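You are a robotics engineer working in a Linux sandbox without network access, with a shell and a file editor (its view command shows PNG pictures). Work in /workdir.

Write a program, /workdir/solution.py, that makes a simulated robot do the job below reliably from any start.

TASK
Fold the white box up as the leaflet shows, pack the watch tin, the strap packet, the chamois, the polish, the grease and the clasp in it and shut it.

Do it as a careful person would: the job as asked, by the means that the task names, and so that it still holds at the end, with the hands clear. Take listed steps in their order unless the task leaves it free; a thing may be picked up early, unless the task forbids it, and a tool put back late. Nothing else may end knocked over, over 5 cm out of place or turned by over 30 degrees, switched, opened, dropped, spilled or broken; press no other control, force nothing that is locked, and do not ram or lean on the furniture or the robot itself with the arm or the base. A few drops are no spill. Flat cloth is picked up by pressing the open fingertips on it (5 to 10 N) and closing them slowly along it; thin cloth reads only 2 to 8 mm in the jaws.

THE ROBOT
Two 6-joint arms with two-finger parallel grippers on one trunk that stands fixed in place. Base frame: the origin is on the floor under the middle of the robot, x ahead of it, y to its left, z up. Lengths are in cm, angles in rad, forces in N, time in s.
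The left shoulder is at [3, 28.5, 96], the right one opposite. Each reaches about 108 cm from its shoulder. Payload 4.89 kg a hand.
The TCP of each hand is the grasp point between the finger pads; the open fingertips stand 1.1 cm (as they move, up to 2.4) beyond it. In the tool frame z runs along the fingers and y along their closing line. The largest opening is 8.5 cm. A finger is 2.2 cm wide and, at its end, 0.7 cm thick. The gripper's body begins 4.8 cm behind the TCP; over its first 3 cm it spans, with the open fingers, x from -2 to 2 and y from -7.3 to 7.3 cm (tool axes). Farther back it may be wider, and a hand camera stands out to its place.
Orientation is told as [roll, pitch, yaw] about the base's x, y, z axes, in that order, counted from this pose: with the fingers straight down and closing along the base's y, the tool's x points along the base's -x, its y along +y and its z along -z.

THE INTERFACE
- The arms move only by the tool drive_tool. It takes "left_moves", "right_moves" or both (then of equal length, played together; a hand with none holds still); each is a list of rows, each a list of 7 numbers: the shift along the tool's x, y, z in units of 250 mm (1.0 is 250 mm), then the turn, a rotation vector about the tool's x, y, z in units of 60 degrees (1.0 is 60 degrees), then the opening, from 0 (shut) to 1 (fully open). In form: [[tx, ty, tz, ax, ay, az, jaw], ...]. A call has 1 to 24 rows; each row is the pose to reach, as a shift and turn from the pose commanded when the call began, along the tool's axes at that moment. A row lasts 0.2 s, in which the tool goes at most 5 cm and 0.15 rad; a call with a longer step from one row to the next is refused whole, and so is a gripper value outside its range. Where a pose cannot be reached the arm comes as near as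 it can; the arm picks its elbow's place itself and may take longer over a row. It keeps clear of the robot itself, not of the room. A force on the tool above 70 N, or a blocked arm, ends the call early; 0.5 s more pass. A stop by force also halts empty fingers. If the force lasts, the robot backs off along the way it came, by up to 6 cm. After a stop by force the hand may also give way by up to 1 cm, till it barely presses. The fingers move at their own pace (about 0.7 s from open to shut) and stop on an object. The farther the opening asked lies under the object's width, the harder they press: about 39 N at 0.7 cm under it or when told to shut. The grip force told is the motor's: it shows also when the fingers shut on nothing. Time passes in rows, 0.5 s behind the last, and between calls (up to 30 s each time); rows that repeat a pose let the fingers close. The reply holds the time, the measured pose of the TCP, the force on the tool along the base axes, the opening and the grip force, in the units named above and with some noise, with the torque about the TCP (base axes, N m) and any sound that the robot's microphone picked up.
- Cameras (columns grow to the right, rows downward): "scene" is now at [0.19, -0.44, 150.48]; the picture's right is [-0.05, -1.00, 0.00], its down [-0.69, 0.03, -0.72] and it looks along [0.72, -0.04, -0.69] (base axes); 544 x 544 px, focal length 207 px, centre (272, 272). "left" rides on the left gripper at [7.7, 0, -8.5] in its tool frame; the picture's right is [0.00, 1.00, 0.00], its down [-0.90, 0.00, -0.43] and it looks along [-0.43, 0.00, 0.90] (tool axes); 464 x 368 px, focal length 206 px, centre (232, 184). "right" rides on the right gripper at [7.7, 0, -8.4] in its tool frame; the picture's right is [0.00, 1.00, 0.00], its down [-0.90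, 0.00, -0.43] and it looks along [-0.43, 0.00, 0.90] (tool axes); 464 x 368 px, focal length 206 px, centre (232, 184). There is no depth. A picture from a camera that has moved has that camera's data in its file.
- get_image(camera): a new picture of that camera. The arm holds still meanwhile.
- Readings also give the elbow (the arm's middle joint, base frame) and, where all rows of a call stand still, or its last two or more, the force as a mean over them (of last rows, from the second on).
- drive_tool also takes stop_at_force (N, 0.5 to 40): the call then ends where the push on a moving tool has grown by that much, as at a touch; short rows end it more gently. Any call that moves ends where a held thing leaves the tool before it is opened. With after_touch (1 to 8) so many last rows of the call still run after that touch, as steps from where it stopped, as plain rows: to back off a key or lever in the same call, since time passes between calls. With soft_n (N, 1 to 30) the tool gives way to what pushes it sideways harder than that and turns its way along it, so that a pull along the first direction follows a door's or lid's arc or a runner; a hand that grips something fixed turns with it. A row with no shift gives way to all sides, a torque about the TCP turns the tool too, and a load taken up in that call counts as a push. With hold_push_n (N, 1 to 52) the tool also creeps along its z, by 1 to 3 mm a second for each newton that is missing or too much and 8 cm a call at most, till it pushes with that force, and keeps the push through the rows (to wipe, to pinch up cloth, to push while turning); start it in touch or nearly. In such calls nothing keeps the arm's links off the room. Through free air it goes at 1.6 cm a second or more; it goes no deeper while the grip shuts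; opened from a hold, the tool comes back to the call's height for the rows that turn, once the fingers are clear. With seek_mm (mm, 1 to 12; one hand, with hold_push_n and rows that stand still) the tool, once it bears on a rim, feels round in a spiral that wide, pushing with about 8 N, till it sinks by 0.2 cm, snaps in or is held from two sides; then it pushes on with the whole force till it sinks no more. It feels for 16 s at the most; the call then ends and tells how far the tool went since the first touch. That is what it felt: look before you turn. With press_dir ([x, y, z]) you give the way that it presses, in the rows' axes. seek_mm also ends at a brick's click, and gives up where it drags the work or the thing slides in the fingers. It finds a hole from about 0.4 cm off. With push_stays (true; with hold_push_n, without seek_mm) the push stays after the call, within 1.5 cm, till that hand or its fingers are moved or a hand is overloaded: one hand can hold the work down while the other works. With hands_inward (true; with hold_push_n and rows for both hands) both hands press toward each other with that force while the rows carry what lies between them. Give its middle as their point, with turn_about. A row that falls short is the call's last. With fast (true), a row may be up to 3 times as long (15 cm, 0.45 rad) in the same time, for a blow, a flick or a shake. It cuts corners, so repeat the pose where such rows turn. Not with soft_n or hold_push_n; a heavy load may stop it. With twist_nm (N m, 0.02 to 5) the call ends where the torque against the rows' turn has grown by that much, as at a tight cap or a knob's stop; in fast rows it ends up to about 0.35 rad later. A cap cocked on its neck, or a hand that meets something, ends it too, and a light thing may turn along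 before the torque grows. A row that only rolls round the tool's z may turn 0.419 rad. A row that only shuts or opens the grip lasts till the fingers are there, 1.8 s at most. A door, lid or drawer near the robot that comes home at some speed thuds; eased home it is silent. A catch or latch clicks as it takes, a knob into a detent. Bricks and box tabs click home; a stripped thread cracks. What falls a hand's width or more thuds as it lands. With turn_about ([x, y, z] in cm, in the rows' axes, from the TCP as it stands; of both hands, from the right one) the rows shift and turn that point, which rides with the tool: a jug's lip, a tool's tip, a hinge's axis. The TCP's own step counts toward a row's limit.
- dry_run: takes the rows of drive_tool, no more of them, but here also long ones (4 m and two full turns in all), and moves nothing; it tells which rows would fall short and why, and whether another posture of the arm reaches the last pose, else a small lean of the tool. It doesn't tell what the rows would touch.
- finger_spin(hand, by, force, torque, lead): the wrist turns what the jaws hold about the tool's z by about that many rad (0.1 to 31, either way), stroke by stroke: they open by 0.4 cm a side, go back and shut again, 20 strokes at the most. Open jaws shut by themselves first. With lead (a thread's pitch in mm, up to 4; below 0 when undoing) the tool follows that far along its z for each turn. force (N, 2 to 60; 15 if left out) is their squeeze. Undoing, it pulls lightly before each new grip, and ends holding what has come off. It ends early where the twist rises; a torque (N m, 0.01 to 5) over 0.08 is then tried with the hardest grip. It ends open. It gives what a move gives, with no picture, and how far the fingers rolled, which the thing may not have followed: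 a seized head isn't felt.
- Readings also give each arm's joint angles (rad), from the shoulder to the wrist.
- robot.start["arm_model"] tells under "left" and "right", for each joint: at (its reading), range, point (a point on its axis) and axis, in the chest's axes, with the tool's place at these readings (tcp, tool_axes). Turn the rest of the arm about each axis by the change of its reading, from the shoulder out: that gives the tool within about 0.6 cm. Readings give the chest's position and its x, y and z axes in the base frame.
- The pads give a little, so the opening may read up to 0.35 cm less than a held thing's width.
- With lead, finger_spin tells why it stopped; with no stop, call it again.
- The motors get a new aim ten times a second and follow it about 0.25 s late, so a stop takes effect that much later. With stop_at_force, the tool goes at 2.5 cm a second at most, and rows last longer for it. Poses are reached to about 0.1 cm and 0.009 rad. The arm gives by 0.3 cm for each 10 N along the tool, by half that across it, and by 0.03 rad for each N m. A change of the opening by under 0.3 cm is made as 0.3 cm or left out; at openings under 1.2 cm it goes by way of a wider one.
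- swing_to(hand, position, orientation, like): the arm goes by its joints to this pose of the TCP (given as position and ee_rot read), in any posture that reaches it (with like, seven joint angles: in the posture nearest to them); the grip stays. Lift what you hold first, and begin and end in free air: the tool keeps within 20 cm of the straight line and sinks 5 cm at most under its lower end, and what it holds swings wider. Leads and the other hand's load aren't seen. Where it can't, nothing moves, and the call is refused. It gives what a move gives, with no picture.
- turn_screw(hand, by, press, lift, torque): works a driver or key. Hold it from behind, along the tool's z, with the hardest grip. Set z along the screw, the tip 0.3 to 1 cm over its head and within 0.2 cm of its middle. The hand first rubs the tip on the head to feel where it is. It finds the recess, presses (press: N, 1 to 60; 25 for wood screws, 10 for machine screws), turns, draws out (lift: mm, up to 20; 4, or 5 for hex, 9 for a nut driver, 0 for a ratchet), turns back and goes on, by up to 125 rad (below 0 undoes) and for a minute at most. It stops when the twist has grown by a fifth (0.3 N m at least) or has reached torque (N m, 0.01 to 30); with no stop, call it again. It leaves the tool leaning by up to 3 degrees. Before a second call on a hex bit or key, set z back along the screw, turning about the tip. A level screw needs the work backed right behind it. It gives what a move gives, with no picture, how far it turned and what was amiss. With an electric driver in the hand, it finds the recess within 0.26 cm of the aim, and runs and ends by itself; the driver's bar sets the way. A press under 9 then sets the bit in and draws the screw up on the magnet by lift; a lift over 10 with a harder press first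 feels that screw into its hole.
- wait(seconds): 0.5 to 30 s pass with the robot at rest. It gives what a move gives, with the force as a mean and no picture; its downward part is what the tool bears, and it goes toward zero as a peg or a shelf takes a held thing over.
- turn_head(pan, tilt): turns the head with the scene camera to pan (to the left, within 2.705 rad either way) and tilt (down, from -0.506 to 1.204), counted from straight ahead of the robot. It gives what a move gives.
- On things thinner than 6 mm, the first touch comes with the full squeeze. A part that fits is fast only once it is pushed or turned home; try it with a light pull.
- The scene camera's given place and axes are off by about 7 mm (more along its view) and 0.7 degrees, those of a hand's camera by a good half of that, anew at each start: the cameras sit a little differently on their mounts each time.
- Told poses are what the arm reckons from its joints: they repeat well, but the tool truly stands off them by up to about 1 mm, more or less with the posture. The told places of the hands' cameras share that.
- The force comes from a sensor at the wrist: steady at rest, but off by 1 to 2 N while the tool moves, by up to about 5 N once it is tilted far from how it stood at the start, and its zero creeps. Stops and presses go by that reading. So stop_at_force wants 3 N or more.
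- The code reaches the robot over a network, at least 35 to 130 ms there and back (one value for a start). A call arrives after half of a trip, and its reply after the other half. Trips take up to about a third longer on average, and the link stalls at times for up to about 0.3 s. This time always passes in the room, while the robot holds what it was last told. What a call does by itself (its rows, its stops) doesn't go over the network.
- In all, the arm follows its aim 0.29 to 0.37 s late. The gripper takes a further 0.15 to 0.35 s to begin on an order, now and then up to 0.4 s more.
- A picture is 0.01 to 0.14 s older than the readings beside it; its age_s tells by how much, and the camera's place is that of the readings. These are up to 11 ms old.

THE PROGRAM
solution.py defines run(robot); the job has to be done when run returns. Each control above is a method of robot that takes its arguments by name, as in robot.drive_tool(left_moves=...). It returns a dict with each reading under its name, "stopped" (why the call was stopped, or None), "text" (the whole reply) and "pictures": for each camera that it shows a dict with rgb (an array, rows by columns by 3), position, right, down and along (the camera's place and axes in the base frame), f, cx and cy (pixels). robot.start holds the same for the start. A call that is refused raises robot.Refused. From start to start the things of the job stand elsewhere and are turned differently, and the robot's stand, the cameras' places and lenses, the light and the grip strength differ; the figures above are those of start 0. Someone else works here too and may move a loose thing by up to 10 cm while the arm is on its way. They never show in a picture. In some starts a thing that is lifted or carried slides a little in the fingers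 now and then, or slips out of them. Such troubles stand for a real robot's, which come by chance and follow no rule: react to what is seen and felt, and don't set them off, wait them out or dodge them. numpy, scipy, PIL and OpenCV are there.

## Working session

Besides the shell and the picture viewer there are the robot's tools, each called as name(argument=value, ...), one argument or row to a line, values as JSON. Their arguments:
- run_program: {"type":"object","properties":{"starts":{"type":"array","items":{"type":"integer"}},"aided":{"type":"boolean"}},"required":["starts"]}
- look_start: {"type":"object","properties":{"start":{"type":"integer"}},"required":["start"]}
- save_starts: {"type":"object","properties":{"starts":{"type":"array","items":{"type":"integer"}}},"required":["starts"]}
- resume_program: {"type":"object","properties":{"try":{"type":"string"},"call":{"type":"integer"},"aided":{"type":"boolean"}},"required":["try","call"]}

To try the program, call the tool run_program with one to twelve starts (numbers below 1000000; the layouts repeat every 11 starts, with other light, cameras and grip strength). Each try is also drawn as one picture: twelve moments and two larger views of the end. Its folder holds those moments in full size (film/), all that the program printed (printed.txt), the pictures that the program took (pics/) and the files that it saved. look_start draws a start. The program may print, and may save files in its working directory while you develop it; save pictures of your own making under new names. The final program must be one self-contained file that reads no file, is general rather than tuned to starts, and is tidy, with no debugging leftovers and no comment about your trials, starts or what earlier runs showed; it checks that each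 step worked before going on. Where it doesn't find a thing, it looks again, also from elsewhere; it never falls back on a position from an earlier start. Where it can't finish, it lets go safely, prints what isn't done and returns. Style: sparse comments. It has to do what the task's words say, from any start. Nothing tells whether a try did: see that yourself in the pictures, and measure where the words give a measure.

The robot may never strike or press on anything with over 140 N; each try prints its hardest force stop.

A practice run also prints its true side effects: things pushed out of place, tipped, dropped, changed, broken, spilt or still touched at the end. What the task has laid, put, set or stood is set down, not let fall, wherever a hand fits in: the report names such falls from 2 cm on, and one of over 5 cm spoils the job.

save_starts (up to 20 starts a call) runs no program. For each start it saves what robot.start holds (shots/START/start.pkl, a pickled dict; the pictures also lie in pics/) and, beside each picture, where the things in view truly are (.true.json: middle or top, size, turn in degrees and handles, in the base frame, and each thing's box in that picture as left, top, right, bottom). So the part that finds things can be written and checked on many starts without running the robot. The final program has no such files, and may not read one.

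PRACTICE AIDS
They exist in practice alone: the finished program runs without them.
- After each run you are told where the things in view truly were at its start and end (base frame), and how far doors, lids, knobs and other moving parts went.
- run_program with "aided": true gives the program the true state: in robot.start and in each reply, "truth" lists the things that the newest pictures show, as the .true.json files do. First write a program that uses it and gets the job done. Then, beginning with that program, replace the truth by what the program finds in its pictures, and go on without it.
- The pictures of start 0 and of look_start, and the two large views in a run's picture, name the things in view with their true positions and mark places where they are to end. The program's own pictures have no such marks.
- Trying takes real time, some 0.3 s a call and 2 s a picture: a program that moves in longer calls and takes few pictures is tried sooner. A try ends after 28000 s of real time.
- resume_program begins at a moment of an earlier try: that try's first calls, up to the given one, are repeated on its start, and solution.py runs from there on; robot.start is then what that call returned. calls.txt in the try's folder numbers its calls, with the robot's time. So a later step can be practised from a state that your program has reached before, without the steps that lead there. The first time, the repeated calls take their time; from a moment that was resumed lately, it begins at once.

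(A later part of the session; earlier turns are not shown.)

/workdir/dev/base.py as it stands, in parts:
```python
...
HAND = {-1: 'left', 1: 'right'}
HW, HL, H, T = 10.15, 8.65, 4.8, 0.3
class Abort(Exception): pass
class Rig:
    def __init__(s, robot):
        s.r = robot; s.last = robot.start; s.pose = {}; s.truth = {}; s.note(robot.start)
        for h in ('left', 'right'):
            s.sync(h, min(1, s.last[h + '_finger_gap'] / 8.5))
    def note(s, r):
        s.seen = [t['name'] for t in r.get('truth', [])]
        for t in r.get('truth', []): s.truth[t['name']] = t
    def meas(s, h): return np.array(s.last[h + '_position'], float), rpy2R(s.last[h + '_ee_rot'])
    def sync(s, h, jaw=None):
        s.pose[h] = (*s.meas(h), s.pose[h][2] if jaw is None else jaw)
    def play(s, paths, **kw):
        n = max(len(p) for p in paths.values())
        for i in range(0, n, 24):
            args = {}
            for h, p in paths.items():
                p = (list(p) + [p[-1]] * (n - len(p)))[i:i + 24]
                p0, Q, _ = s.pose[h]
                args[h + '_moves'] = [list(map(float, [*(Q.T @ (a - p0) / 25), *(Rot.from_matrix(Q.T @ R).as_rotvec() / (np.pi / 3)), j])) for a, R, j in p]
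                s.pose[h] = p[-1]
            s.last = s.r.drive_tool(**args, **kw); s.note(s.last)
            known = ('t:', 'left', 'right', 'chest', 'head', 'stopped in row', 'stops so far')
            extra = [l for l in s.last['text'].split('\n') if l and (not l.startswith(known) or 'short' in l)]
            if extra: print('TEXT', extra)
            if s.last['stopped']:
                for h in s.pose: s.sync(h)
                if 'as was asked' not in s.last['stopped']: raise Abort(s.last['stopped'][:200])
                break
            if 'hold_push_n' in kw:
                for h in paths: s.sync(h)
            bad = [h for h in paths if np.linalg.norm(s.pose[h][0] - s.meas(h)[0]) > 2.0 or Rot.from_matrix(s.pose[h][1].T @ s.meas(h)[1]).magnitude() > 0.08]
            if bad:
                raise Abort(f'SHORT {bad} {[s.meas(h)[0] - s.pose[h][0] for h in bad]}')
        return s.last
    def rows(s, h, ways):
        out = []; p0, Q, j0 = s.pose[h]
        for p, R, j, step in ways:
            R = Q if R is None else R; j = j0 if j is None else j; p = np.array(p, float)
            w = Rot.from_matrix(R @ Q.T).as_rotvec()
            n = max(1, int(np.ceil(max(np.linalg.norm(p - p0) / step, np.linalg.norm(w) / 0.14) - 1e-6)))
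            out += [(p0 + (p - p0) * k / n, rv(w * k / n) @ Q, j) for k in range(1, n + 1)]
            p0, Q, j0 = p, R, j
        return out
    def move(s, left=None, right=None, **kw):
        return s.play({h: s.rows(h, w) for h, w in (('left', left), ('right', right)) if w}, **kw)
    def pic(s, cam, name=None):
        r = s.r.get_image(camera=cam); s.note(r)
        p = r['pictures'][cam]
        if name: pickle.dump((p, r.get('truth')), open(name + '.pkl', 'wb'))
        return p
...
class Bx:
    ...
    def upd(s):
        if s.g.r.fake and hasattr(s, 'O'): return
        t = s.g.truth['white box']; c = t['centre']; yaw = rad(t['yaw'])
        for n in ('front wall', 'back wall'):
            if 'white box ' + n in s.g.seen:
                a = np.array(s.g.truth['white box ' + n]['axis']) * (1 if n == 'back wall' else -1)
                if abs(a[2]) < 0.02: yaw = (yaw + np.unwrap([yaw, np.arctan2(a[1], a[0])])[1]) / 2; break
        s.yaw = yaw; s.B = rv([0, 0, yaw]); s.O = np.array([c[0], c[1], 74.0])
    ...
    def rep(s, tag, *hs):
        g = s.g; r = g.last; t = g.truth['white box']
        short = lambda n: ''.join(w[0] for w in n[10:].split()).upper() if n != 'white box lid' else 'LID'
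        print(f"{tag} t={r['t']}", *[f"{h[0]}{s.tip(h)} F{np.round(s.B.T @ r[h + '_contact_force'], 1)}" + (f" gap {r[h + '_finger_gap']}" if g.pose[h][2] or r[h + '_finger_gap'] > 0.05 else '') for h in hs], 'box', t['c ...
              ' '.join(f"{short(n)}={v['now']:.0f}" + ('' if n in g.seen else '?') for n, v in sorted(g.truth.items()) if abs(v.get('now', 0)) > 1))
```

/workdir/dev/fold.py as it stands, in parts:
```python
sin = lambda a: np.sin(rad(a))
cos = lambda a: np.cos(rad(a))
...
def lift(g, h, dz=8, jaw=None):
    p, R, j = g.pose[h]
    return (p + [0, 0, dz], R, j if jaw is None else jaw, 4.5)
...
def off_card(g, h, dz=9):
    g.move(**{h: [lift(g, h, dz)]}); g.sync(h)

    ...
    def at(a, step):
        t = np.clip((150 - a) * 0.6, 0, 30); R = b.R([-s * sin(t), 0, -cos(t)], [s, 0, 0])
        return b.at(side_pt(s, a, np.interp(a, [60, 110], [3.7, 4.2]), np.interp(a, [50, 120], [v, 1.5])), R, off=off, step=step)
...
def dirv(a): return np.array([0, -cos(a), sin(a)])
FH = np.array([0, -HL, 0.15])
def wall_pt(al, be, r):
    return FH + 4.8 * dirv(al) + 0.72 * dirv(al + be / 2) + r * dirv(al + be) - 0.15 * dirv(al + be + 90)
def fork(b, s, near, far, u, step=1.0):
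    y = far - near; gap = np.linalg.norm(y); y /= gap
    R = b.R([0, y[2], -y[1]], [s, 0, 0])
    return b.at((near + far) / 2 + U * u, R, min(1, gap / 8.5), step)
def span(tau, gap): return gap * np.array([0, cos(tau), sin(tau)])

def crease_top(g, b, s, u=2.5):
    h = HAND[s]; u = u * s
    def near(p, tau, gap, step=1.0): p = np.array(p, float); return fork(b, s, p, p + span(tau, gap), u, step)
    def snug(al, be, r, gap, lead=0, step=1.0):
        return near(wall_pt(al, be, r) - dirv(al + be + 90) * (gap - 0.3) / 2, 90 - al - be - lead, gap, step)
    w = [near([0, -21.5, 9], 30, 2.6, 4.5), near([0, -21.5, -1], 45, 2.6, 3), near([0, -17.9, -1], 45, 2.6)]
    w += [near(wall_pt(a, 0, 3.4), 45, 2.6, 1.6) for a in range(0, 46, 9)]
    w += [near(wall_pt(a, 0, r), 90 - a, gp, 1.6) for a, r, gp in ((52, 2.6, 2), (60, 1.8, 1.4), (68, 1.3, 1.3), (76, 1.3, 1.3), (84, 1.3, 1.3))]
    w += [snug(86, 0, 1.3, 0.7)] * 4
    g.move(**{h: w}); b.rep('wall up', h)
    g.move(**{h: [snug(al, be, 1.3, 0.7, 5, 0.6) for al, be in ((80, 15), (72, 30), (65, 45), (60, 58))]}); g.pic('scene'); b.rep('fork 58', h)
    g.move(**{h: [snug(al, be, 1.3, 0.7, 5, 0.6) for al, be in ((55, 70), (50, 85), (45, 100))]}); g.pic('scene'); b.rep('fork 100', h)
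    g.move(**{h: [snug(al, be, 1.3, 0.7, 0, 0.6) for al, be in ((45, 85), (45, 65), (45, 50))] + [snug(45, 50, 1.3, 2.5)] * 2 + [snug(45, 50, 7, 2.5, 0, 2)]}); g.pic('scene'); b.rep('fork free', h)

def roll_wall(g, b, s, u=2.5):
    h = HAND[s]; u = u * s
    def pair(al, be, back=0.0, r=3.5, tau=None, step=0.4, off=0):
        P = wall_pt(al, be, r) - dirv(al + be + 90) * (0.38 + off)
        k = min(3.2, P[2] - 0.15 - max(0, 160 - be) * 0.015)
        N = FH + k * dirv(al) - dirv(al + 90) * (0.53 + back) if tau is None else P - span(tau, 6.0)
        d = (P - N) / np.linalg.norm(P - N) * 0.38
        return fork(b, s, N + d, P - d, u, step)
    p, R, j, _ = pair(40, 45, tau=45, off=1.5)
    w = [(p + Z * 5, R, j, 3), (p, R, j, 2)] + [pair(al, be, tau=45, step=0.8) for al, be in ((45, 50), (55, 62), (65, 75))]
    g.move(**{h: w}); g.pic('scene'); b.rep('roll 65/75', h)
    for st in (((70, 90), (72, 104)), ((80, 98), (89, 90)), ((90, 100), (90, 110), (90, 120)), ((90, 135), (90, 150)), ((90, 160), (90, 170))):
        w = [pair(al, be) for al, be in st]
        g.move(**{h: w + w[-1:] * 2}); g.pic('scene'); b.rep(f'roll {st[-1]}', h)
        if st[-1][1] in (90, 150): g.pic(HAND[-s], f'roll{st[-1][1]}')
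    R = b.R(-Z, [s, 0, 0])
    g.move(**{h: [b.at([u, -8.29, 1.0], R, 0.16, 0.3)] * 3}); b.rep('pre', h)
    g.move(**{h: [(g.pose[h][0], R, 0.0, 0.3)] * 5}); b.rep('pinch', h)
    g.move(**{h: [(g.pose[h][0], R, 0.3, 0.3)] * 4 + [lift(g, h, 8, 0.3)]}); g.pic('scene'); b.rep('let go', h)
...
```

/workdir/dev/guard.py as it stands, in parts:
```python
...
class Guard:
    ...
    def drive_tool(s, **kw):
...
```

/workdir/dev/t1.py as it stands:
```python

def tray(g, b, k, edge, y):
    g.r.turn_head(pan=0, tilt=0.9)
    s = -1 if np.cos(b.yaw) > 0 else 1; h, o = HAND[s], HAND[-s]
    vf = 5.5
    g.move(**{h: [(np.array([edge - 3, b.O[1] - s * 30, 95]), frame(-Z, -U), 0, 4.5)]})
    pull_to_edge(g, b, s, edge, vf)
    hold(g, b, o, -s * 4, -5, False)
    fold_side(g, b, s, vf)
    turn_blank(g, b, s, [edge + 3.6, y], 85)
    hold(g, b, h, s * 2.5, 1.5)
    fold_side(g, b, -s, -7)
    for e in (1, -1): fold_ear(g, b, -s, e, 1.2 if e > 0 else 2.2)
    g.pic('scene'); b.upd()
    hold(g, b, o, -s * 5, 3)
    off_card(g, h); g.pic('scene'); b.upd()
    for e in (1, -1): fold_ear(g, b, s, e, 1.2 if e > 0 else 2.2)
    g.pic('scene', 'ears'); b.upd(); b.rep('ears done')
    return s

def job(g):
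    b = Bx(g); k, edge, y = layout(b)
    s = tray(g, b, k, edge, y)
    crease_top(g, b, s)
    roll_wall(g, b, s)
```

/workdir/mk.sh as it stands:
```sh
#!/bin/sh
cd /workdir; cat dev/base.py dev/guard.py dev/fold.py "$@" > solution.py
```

run_program(
  starts=[1],
  aided=true,
)

```text
start 1: the program ran to its end; ended at 124 s after 50 calls; force stops 0; side effects: post box is still touched; post box roll is still touched; post box inner is still touched; picture: runs/017_start1/film.png
truly, at the start (base frame, cm): white box middle [79.3, -3.1, 74.1], turned -17.0 degrees; watch tin middle [102.9, -35.8, 75.1], turned 122.0 degrees; white box inside top [79.4, -2.9, 74.3], turned -17.0 degrees; strap packet middle [63.5, -35.0, 74.9], turned -87.0 degrees; chamois middle [91.0, 44.4, 74.8], turned -1.0 degrees; polish middle [84.2, -29.7, 74.9], turned -79.0 degrees; grease middle [97.3, 32.4, 74.9], turned -74.0 degrees; clasp middle [81.0, 41.1, 74.8], turned 172.0 degrees; white box left lid wing middle [74.6, 21.2, 74.1], turned to 0.0 degrees (shut 90.0, open 0.0); white box left front ear middle [64.1, -10.2, 74.1], turned to -0.0 degrees (shut 90.0, open 0.0); white box inner wall middle [74.5, -18.9, 74.1], turned to -0.0 degrees (shut 90.0, open 0.0); white box left back ear middle [70.5, 11.1, 74.1], turned to 0.0 degrees (shut 90.0, open 0.0); white box wall top middle [75.3, -16.3, 74.1], turned to -0.0 degrees (shut 90.0, open 0.0); white box front wall middle [76.1, -13.7, 74.1], turned to -0.0 degrees (shut 90.0, open 0.0); white box lid middle [85.6, 17.6, 74.1], turned to 0.0 degrees (shut 90.0, open 0.0); white box lid flap middle [88.5, 27.3, 74.1], turned to 0.0 degrees (shut 90.0, open 0.0)
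truly, at the end (base frame, cm): white box middle [63.9, -4.1, 74.1], turned -90.0 degrees; watch tin middle [102.9, -35.8, 75.1], turned 122.0 degrees; white box inside top [64.1, -4.1, 74.3], turned -90.0 degrees; strap packet middle [63.5, -35.0, 74.9], turned -87.0 degrees; chamois middle [91.0, 44.4, 74.8], turned -1.0 degrees; grease middle [97.3, 32.4, 74.9], turned -74.0 degrees; clasp middle [81.0, 41.1, 74.8], turned 172.0 degrees; white box inner wall middle [54.9, -4.1, 80.5], turned to 64.0 degrees (shut 90.0, open 0.0); white box wall top middle [53.1, -4.1, 78.8], turned to 16.8 degrees (shut 90.0, open 0.0); white box front wall middle [54.2, -4.1, 76.3], turned to 63.5 degrees (shut 90.0, open 0.0); white box right back ear middle [72.2, -12.0, 77.0], turned to 91.0 degrees (shut 90.0, open 0.0); white box right side middle [64.0, -14.7, 76.5], turned to 79.3 degrees (shut 90.0, open 0.0); white box left front ear middle [55.3, 3.7, 77.2], turned to 84.1 degrees (shut 90.0, open 0.0); white box back wall middle [75.0, -4.0, 74.1], turned to 0.0 degrees (shut 90.0, open 0.0); white box right front ear middle [55.4, -11.9, 77.0], turned to 84.7 degrees (shut 90.0, open 0.0); white box left side middle [63.9, 6.6, 76.5], turned to 76.6 degrees (shut 90.0, open 0.0)
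truly, parts that move: white box left lid wing turns from 90 (shut) to 0 (open) degrees: 0 at the start, 0 to 0 on the way, 0 at the end; white box left front ear turns from 90 (shut) to 0 (open) degrees: -0 at the start, -43.6 to 154.1 on the way, 84.1 at the end; white box inner wall turns from 90 (shut) to 0 (open) degrees: -0 at the start, -0 to 64 on the way, 64 at the end; white box left back ear turns from 90 (shut) to 0 (open) degrees: 0 at the start, -43.5 to 167.5 on the way, 89.4 at the end; white box wall top turns from 90 (shut) to 0 (open) degrees: -0 at the start, -0 to 17 on the way, 16.8 at the end; white box front wall turns from 90 (shut) to 0 (open) degrees: -0 at the start, -0 to 81.5 on the way, 63.5 at the end; white box lid turns from 90 (shut) to 0 (open) degrees: 0 at the start, 0 to 0 on the way, -0 at the end; white box lid flap turns from 90 (shut) to 0 (open) degrees: 0 at the start, 0 to 0 on the way, 0 at the end
pulled t=11.6 r[-2.27 -0.09  0.51] F[2.3 1.9 7.6] box [70.0, -2.9, 74.1] -22.0  
pulled t=13.8 r[-2.61 -0.26  0.52] F[2.7 2.4 5.2] box [67.4, -2.9, 74.1] -24.0  
held t=18.0 r[ 4.12 -4.86  0.47] F[-5.2 -9.1 25.2] box [67.5, -2.8, 74.1] -24.0  
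side top t=26.3 l[-7.38  1.58  2.  ] F[-15.3   0.6  21.9] box [68.0, -2.7, 74.1] -26.0  LBE=-44 LFE=-44 LS=152
side free t=30.7 box [68.0, -2.7, 74.1] -26.0  LBE=-31 LFE=-31 LS=80
pinch t=36.2 l[-10.02   3.96   2.15] F[ 6.8 -2.9  0. ] gap 0.32 box [67.8, -2.6, 74.1] -25.0  LBE=-30 LFE=-31? LS=84
turned t=47.9 box [63.5, -4.0, 74.2] -90.0  LBE=-30 LFE=-31 LS=80
held t=53.5 l[-2.44  1.59  0.49] F[-7.  -5.7 25.9] box [63.5, -4.1, 74.1] -90.0  LBE=-31 LFE=-31 LS=80
side top t=62.4 r[7.3  1.52 1.64] F[ 8.6 -3.6 16.1] box [63.6, -4.1, 74.1] -90.0  LBE=-31 LFE=-31 LS=80 RBE=-74 RFE=-74 RS=160
side free t=66.7 box [63.7, -4.1, 74.1] -90.0  LBE=-31 LFE=-31 LS=80 RBE=-36 RFE=-36 RS=82
ear top t=74.6 r[9.8  5.19 1.87] F[ 3.4  1.3 -0.3] gap 1.09 box [63.7, -4.2, 74.1] -90.0  LBE=-31 LFE=-31 LS=80 RBE=172 RFE=-36 RS=95
ear top t=83.8 r[ 9.41 -5.18  1.79] F[ 7.1  0.9 -1.8] gap 2.08 box [63.7, -4.2, 74.1] -90.0  LBE=-31 LFE=-31? LS=80 RBE=91 RFE=157 RS=92
held t=91.5 r[4.95 3.07 0.49] F[ 6.3 -6.1 24.6] box [63.7, -4.2, 74.1] -90.0  LBE=-31 LFE=-31 LS=80 RBE=91? RFE=85 RS=80
ear top t=101.5 l[-9.74  5.23  1.85] F[-3.6 -0.3 -2.5] gap 1.25 box [63.8, -4.2, 74.1] -90.0  LBE=168 LFE=-31 LS=91 RBE=91? RFE=85 RS=80
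ear top t=109.8 l[-9.19 -5.18  1.9 ] F[-2.5 -1.6 -2.1] gap 2.27 box [63.8, -4.1, 74.1] -90.0  LBE=89 LFE=154 LS=91 RBE=91? RFE=85 RS=80
ears done t=111.7 box [63.9, -4.1, 74.1] -90.0  LBE=89 LFE=84 LS=77 RBE=91? RFE=85 RS=80
wall up t=120.3 l[-2.45 -9.19  6.95] F[-1.  -2.2  1.4] gap 0.77 box [63.9, -4.1, 74.1] -90.0  FW=82 IW=4 LBE=89? LFE=87 LS=77 RBE=91? RFE=88 RS=79 WT=5
fork 58 t=122.0 l[ -2.49 -10.3    6.36] F[ 0.5 -0.5  4.7] gap 0.88 box [63.9, -4.1, 74.1] -90.0  FW=69 IW=26 LBE=89? LFE=84 LS=77 RBE=91? RFE=85 RS=79 WT=17
ABORT stopped in row 5 (left hand): the held thing left the tool; the commanded pose is now the measured one
```

```bash
cd /workdir; tail -9 runs/017_start1/calls.txt | cut -c1-150; python3 - <<'E'
s=open('dev/base.py').read()
a=s.index('    def play('); b=s.index('    def rows(')
s=s[:a]+'''    def play(s, paths, loose=False, **kw):
        n = max(len(p) for p in paths.values()); i = 0
        paths = {h: list(p) + [p[-1]] * (n - len(p)) for h, p in paths.items()}
        while i < n:
            args = {}
            for h, p in paths.items():
                p = p[i:i + 24]
                p0, Q, _ = s.pose[h]
                args[h + '_moves'] = [list(map(float, [*(Q.T @ (a - p0) / 25), *(Rot.from_matrix(Q.T @ R).as_rotvec() / (np.pi / 3)), j])) for a, R, j in p]
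                s.pose[h] = p[-1]
            s.last = s.r.drive_tool(**args, **kw); s.note(s.last)
            known = ('t:', 'left', 'right', 'chest', 'head', 'stopped in row', 'stops so far')
            extra = [l for l in s.last['text'].split('\\n') if l and (not l.startswith(known) or 'short' in l)]
            if extra: print('TEXT', extra)
            why = s.last['stopped']
            if why:
                for h in paths: s.sync(h)
                if 'left the tool' in why and loose:
                    k = i + int(why.split()[3]) - 1; print('(left the tool)')
                    return s.move(**{h: [(a, R, j, 4.5) for a, R, j in p[k:]] for h, p in paths.items()}, loose=True, **kw)
                if 'as was asked' not in why: raise Abort(why[:200])
                break
            if 'hold_push_n' in kw:
                for h in paths: s.sync(h)
            bad = [h for h in paths if np.linalg.norm(s.pose[h][0] - s.meas(h)[0]) > 2.0 or Rot.from_matrix(s.pose[h][1].T @ s.meas(h)[1]).magnitude() > 0.08]
            if bad: raise Abort(f'SHORT {bad} {[s.meas(h)[0] - s.pose[h][0] for h in bad]}')
            i += 24
        return s.last
'''+s[b:]
s=s.replace("def move(s, left=None, right=None, **kw):\n        return s.play({h: s.rows(h, w) for h, w in (('left', left), ('right', right)) if w}, **kw)","def move(s, left=None, right=None, loose=True, **kw):\n        return s.play({h: s.rows(h, w) for h, w in (('left', left), ('right', right)) if w}, loose, **kw)")
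s=s.replace("s.truth = {}; s.note(robot.start)","s.truth = {}; s.note(robot.start)\n        if 'white box' not in s.truth: s.pic('scene')")
open('dev/base.py','w').write(s)
E
cat > dev/t2.py <<'E'

def job(g):
    g.pic('scene'); b = Bx(g); s = -1
    crease_top(g, b, s)
    roll_wall(g, b, s)
E
./mk.sh dev/t2.py
```

```text
42 108.9 s drive_tool
43 109.8 s drive_tool
44 111.7 s drive_tool
45 111.8 s get_image
46 117.3 s drive_tool
47 120.3 s drive_tool
48 122.0 s drive_tool
49 122.1 s get_image
50 124.2 s drive_tool
```

resume_program(
  try="017_start1",
  call=45,
  aided=true,
)

```text
start 1: the program ran to its end; ended at 144 s after 20 calls; force stops 0; side effects: post box is still touched; post box front is still touched; post box inner is still touched; picture: runs/018_start1/film.png
truly, at the start (base frame, cm): white box middle [79.3, -3.1, 74.1], turned -17.0 degrees; watch tin middle [102.9, -35.8, 75.1], turned 122.0 degrees; white box inside top [79.4, -2.9, 74.3], turned -17.0 degrees; strap packet middle [63.5, -35.0, 74.9], turned -87.0 degrees; chamois middle [91.0, 44.4, 74.8], turned -1.0 degrees; polish middle [84.2, -29.7, 74.9], turned -79.0 degrees; grease middle [97.3, 32.4, 74.9], turned -74.0 degrees; clasp middle [81.0, 41.1, 74.8], turned 172.0 degrees; white box left lid wing middle [74.6, 21.2, 74.1], turned to 0.0 degrees (shut 90.0, open 0.0); white box left front ear middle [64.1, -10.2, 74.1], turned to -0.0 degrees (shut 90.0, open 0.0); white box inner wall middle [74.5, -18.9, 74.1], turned to -0.0 degrees (shut 90.0, open 0.0); white box left back ear middle [70.5, 11.1, 74.1], turned to 0.0 degrees (shut 90.0, open 0.0); white box wall top middle [75.3, -16.3, 74.1], turned to -0.0 degrees (shut 90.0,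 open 0.0); white box front wall middle [76.1, -13.7, 74.1], turned to -0.0 degrees (shut 90.0, open 0.0); white box lid middle [85.6, 17.6, 74.1], turned to 0.0 degrees (shut 90.0, open 0.0); white box lid flap middle [88.5, 27.3, 74.1], turned to 0.0 degrees (shut 90.0, open 0.0)
truly, at the end (base frame, cm): white box middle [64.0, -4.1, 74.1], turned -90.0 degrees; watch tin middle [102.9, -35.8, 75.1], turned 122.0 degrees; white box inside top [64.1, -4.1, 74.3], turned -90.0 degrees; strap packet middle [63.5, -35.0, 74.9], turned -87.0 degrees; chamois middle [91.0, 44.4, 74.8], turned -1.0 degrees; grease middle [97.3, 32.4, 74.9], turned -74.0 degrees; clasp middle [81.0, 41.1, 74.8], turned 172.0 degrees; white box wall top middle [55.7, -4.1, 79.3], turned to 14.2 degrees (shut 90.0, open 0.0); white box inner wall middle [58.1, -4.1, 79.3], turned to 80.1 degrees (shut 90.0, open 0.0); white box front wall middle [55.4, -4.1, 76.6], turned to 93.0 degrees (shut 90.0, open 0.0); white box right back ear middle [72.3, -11.9, 76.9], turned to 91.0 degrees (shut 90.0, open 0.0); white box right side middle [64.0, -14.6, 76.5], turned to 80.8 degrees (shut 90.0, open 0.0); white box left front ear middle [56.4, 3.6, 77.0], turned to 106.5 degrees (shut 90.0, open 0.0); white box back wall middle [75.0, -4.0, 74.1], turned to -0.0 degrees (shut 90.0, open 0.0); white box right front ear middle [56.6, -11.9, 77.0], turned to 108.5 degrees (shut 90.0, open 0.0); white box left side middle [63.9, 6.5, 76.5], turned to 80.5 degrees (shut 90.0, open 0.0)
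truly, parts that move: white box left lid wing turns from 90 (shut) to 0 (open) degrees: 0 at the start, 0 to 0 on the way, 0 at the end; white box left front ear turns from 90 (shut) to 0 (open) degrees: -0 at the start, -43.6 to 154.1 on the way, 106.5 at the end; white box inner wall turns from 90 (shut) to 0 (open) degrees: -0 at the start, -0 to 80.1 on the way, 80.1 at the end; white box left back ear turns from 90 (shut) to 0 (open) degrees: 0 at the start, -43.5 to 167.5 on the way, 89.4 at the end; white box wall top turns from 90 (shut) to 0 (open) degrees: -0 at the start, -0 to 16.4 on the way, 14.2 at the end; white box front wall turns from 90 (shut) to 0 (open) degrees: -0 at the start, -0 to 93.6 on the way, 93 at the end; white box lid turns from 90 (shut) to 0 (open) degrees: 0 at the start, 0 to 0 on the way, 0 at the end; white box lid flap turns from 90 (shut) to 0 (open) degrees: 0 at the start, 0 to 0 on the way, 0 at the end
wall up t=120.4 l[-2.52 -9.12  6.96] F[-0.7 -1.9  0.2] gap 0.72 box [63.9, -4.1, 74.1] -90.0  FW=82 IW=4 LBE=89? LFE=87 LS=77 RFE=88 RS=79 WT=5
fork 58 t=122.1 l[ -2.48 -10.24   6.37] F[-0.1 -0.8  5.9] gap 0.83 box [63.9, -4.1, 74.1] -90.0  FW=69 IW=26 LBE=89? LFE=84 LS=77 RFE=85 RS=79 WT=16
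(left the tool)
fork 100 t=125.3 l[ -2.49 -10.97   5.07] F[ 0.2 -5.5  4.2] gap 0.77 box [63.9, -4.1, 74.1] -90.0  FW=64 IW=65 LBE=89? LFE=84 LS=77 RFE=85 RS=79 WT=16
fork free t=129.1 l[ -2.49 -11.67  11.21] F[ 0.4 -0.6  0.2] gap 2.43 box [63.9, -4.1, 74.1] -90.0  FW=41 IW=32 LBE=89 LFE=84 LS=77? RFE=85 RS=79 WT=5
roll 65/75 t=133.9 l[ -2.46 -10.3    5.79] F[-0.4  0.   4.2] gap 5.28 box [63.9, -4.1, 74.1] -90.0  FW=73 IW=48 LBE=89 LFE=84 LS=77? RFE=85 RS=79 WT=10
roll (72, 104) t=136.5 l[-2.5  -8.19  4.81] F[-5.   1.8  7.6] gap 4.19 box [63.9, -4.1, 74.1] -90.0  FW=84 IW=69 LBE=89? LFE=89 LS=76 RFE=88 RS=79 WT=16
roll (89, 90) t=138.5 l[-2.46 -7.06  4.81] F[-1.6 -0.7  4.7] gap 4.51 box [64.0, -4.1, 74.1] -90.0  FW=94 IW=65 LBE=89? LFE=106 LS=77 RFE=109 RS=79 WT=15
roll (90, 120) t=141.3 l[-2.46 -6.59  4.98] F[-4.   2.5 27.5] gap 4.03 box [64.0, -4.1, 74.1] -90.0  FW=93 IW=78 LBE=89? LFE=106 LS=79 RBE=91 RFE=108 RS=79 WT=12
ABORT SHORT ['left'] [array([ 0.45, -0.05,  2.8 ])]
```

```bash
cd /workdir; python3 - <<'E'
s=open('dev/fold.py').read()
a=s.index('def wall_pt'); b=s.index('LAY = ')
s=s[:a]+'''def wall_pt(al, be, r):
    return FH + 4.8 * dirv(al) + 0.72 * dirv(al + min(be, 90)) + r * dirv(al + be) - 0.15 * dirv(al + be + 90)

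def brace(g, b, s):
    h = HAND[s]; R = b.R(-Z, -V); j = 6 / 8.5; u = s * (HW + 0.1 - 3)
    g.move(**{h: [b.at([u + s * 1.8, 5, 9], R, j), b.at([u + s * 1.8, 5, 1.2], R, j, 2), b.at([u, 5, 1.0], R, j, 0.6), b.at([u, 5, 0.4], R, j, 0.3)]})
    p = g.pose[h][0]
    g.move(**{h: [(p, R, j, 1)] * 5}, hold_push_n=26, push_stays=True)
    b.rep('braced', h)

def roll_wall(g, b, s):
    h = HAND[s]
    def spread(I, psi, tilt, gap=8.5, step=1.0, pitch=0, out=None):
        d = np.array([s * cos(psi), sin(psi), 0]); y = d * cos(tilt) - Z * sin(tilt)
        x = np.array([s * sin(psi), -cos(psi), 0]); z = -Z * cos(tilt) - d * sin(tilt)
        R = b.R(z * cos(pitch) - x * sin(pitch), x * cos(pitch) + z * sin(pitch))
        I = np.array(I, float)
        if out is not None: I[0] = s * (HW + 0.15 + out) - y[0] * (gap + 0.38) + s * 1.1 * abs(sin(psi))
        return b.at(I + y * (gap / 2 + 0.38), R, gap / 8.5, step)
    def front(al, be, r, tilt): return wall_pt(al, be, r) - 1.15 * V + Z * 0.38 * sin(tilt)
    def tilt_for(z): return np.degrees(np.arcsin(np.clip((z - 3.4) / 8.9, 0.1, 0.62)))
    u = s * 2.5
    w = [spread([u, -22.5, 9], 0, 0, step=4.5, pitch=30), spread([u, -22.5, -2], 0, 0, step=3, pitch=30), spread([u, -19.2, -1.9], 0, 0, pitch=30)]
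    for a in range(0, 73, 9):
        f = a / 72; I = front(a, 0, 3.6, 0) - Z * 0.55 * (1 - f); I[0] = u
        w.append(spread(I, 25 * f, 36 * f, step=1.6, pitch=30 * (1 - f), out=2.0))
    w.append(spread(front(80, 0, 3.6, 36), 27, 36, out=1.5))
    w.append(spread(front(84, 0, 3.6, 36), 27, 36, out=-0.1, step=0.4))
    g.move(**{h: w}); g.pic('scene'); b.rep('wall 84', h)
    for bs in ((0, 10, 20, 30), (40, 50, 60), (70, 80, 90)):
        w = []
        for be in bs:
            I = front(90, be, np.interp(be, [0, 30, 60, 90], [3.6, 4.0, 4.3, 5.2]), 25); t = tilt_for(I[2])
            w.append(spread(I, np.interp(be, [0, 50], [27, 0]), t, out=-0.1, step=0.4))
        g.move(**{h: w}); g.pic('scene'); b.rep(f'roll {be}', h)
    g.pic(HAND[-s], 'roof'); g.pic(h, 'roof2')
    I[0] = s * (HW + 0.05 - 8.88 * cos(t)); I = I + [0, 0.2, -0.35]
    w = [spread(I, 0, t, step=0.3), spread(I, 0, -6)] + [spread(I, psi, -6) for psi in (-30, -60, -90)] + [spread(I, -90, 15)]
    g.move(**{h: w}); g.pic('scene'); b.rep('turned', h)
    u = I[0]
    def pair(be, r=3.5, step=0.4):
        P = wall_pt(90, be, r) - dirv(180 + be) * 0.38; P[0] = u
        N = np.array([u, -HL - 0.55, min(3.3, P[2] - max(0, 160 - be) * 0.015)])
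        d = P - N; L = np.linalg.norm(d)
        return spread(P, -90, np.degrees(np.arcsin(d[2] / L)), L - 0.76, step)
    for bs in ((95, 95, 95, 100, 110, 120), (135, 150), (160, 170)):
        w = [pair(be) for be in bs]
        g.move(**{h: w + w[-1:] * 2}); g.pic('scene'); b.rep(f'roll {bs[-1]}', h)
    R = b.R(-Z, [-s, 0, 0])
    g.move(**{h: [b.at([u, -8.29, 1.0], R, 0.16, 0.3)] * 3}); b.rep('pre', h)
    g.move(**{h: [(g.pose[h][0], R, 0.0, 0.3)] * 5}); b.rep('pinch', h)
    g.move(**{h: [(g.pose[h][0], R, 0.3, 0.3)] * 4 + [lift(g, h, 8, 0.3)]}); g.pic('scene'); b.rep('let go', h)
    g.pic(h, 'done1'); g.pic(HAND[-s], 'done2')

'''+s[b:]
open('dev/fold.py','w').write(s)
s=open('dev/t1.py').read()
s=s.replace("    crease_top(g, b, s)\n    roll_wall(g, b, s)","    brace(g, b, s); off_card(g, HAND[-s]); g.pic('scene'); b.upd()\n    roll_wall(g, b, -s)")
open('dev/t1.py','w').write(s)
E
cat > dev/t2.py <<'E'

def job(g):
    g.pic('scene'); b = Bx(g); s = -1
    brace(g, b, s); off_card(g, HAND[-s]); g.pic('scene'); b.upd()
    roll_wall(g, b, -s)
E
./mk.sh dev/t1.py; python3 dev/fake.py 1 9 2>&1 | cut -c1-200 | grep  "^==\|guard\|ABORT\|Error\|^t "; ./mk.sh dev/t2.py
```

```text
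== start 1
guard: clearance 0.1 row 16 [59.9   3.25 86.3   3.  ] [55.48  2.18 90.44  3.  ]
guard: clearance 0.7 row 9 [59.9   3.25 86.3   3.  ] [54.08  2.18 89.54  3.  ]
guard: clearance -0.2 row 3 [59.9   3.25 86.3   3.  ] [54.6   2.18 88.5   3.  ]
guard: clearance -0.5 row 0 [59.9   3.25 86.3   3.  ] [54.87  2.18 88.29  3.  ]
guard: clearance -0.3 row 0 [59.9   3.25 86.3   3.  ] [54.5   2.18 87.84  3.  ]
guard: clearance -0.2 row 0 [59.9   3.25 86.3   3.  ] [54.31  2.18 87.45  3.  ]
guard: clearance -0.2 row 0 [59.9   3.25 86.3   3.  ] [54.31  2.18 87.45  3.  ]
t 139.4 calls 50
== start 9
guard: clearance 0.1 row 16 [ 59.48 -14.18  90.44   3.  ] [ 63.9  -15.25  86.3    3.  ]
guard: clearance 0.7 row 9 [ 58.08 -14.18  89.54   3.  ] [ 63.9  -15.25  86.3    3.  ]
guard: clearance -0.2 row 3 [ 58.6  -14.18  88.5    3.  ] [ 63.9  -15.25  86.3    3.  ]
guard: clearance -0.5 row 0 [ 58.88 -14.18  88.29   3.  ] [ 63.9  -15.25  86.3    3.  ]
guard: clearance -0.3 row 0 [ 58.5  -14.18  87.84   3.  ] [ 63.9  -15.25  86.3    3.  ]
guard: clearance -0.2 row 0 [ 58.31 -14.18  87.45   3.  ] [ 63.9  -15.25  86.3    3.  ]
guard: clearance -0.9 row 5 [ 58.31 -14.18  95.45   3.  ] [ 59.34 -17.7  100.52   4.2 ]
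t 139.4 calls 50
```

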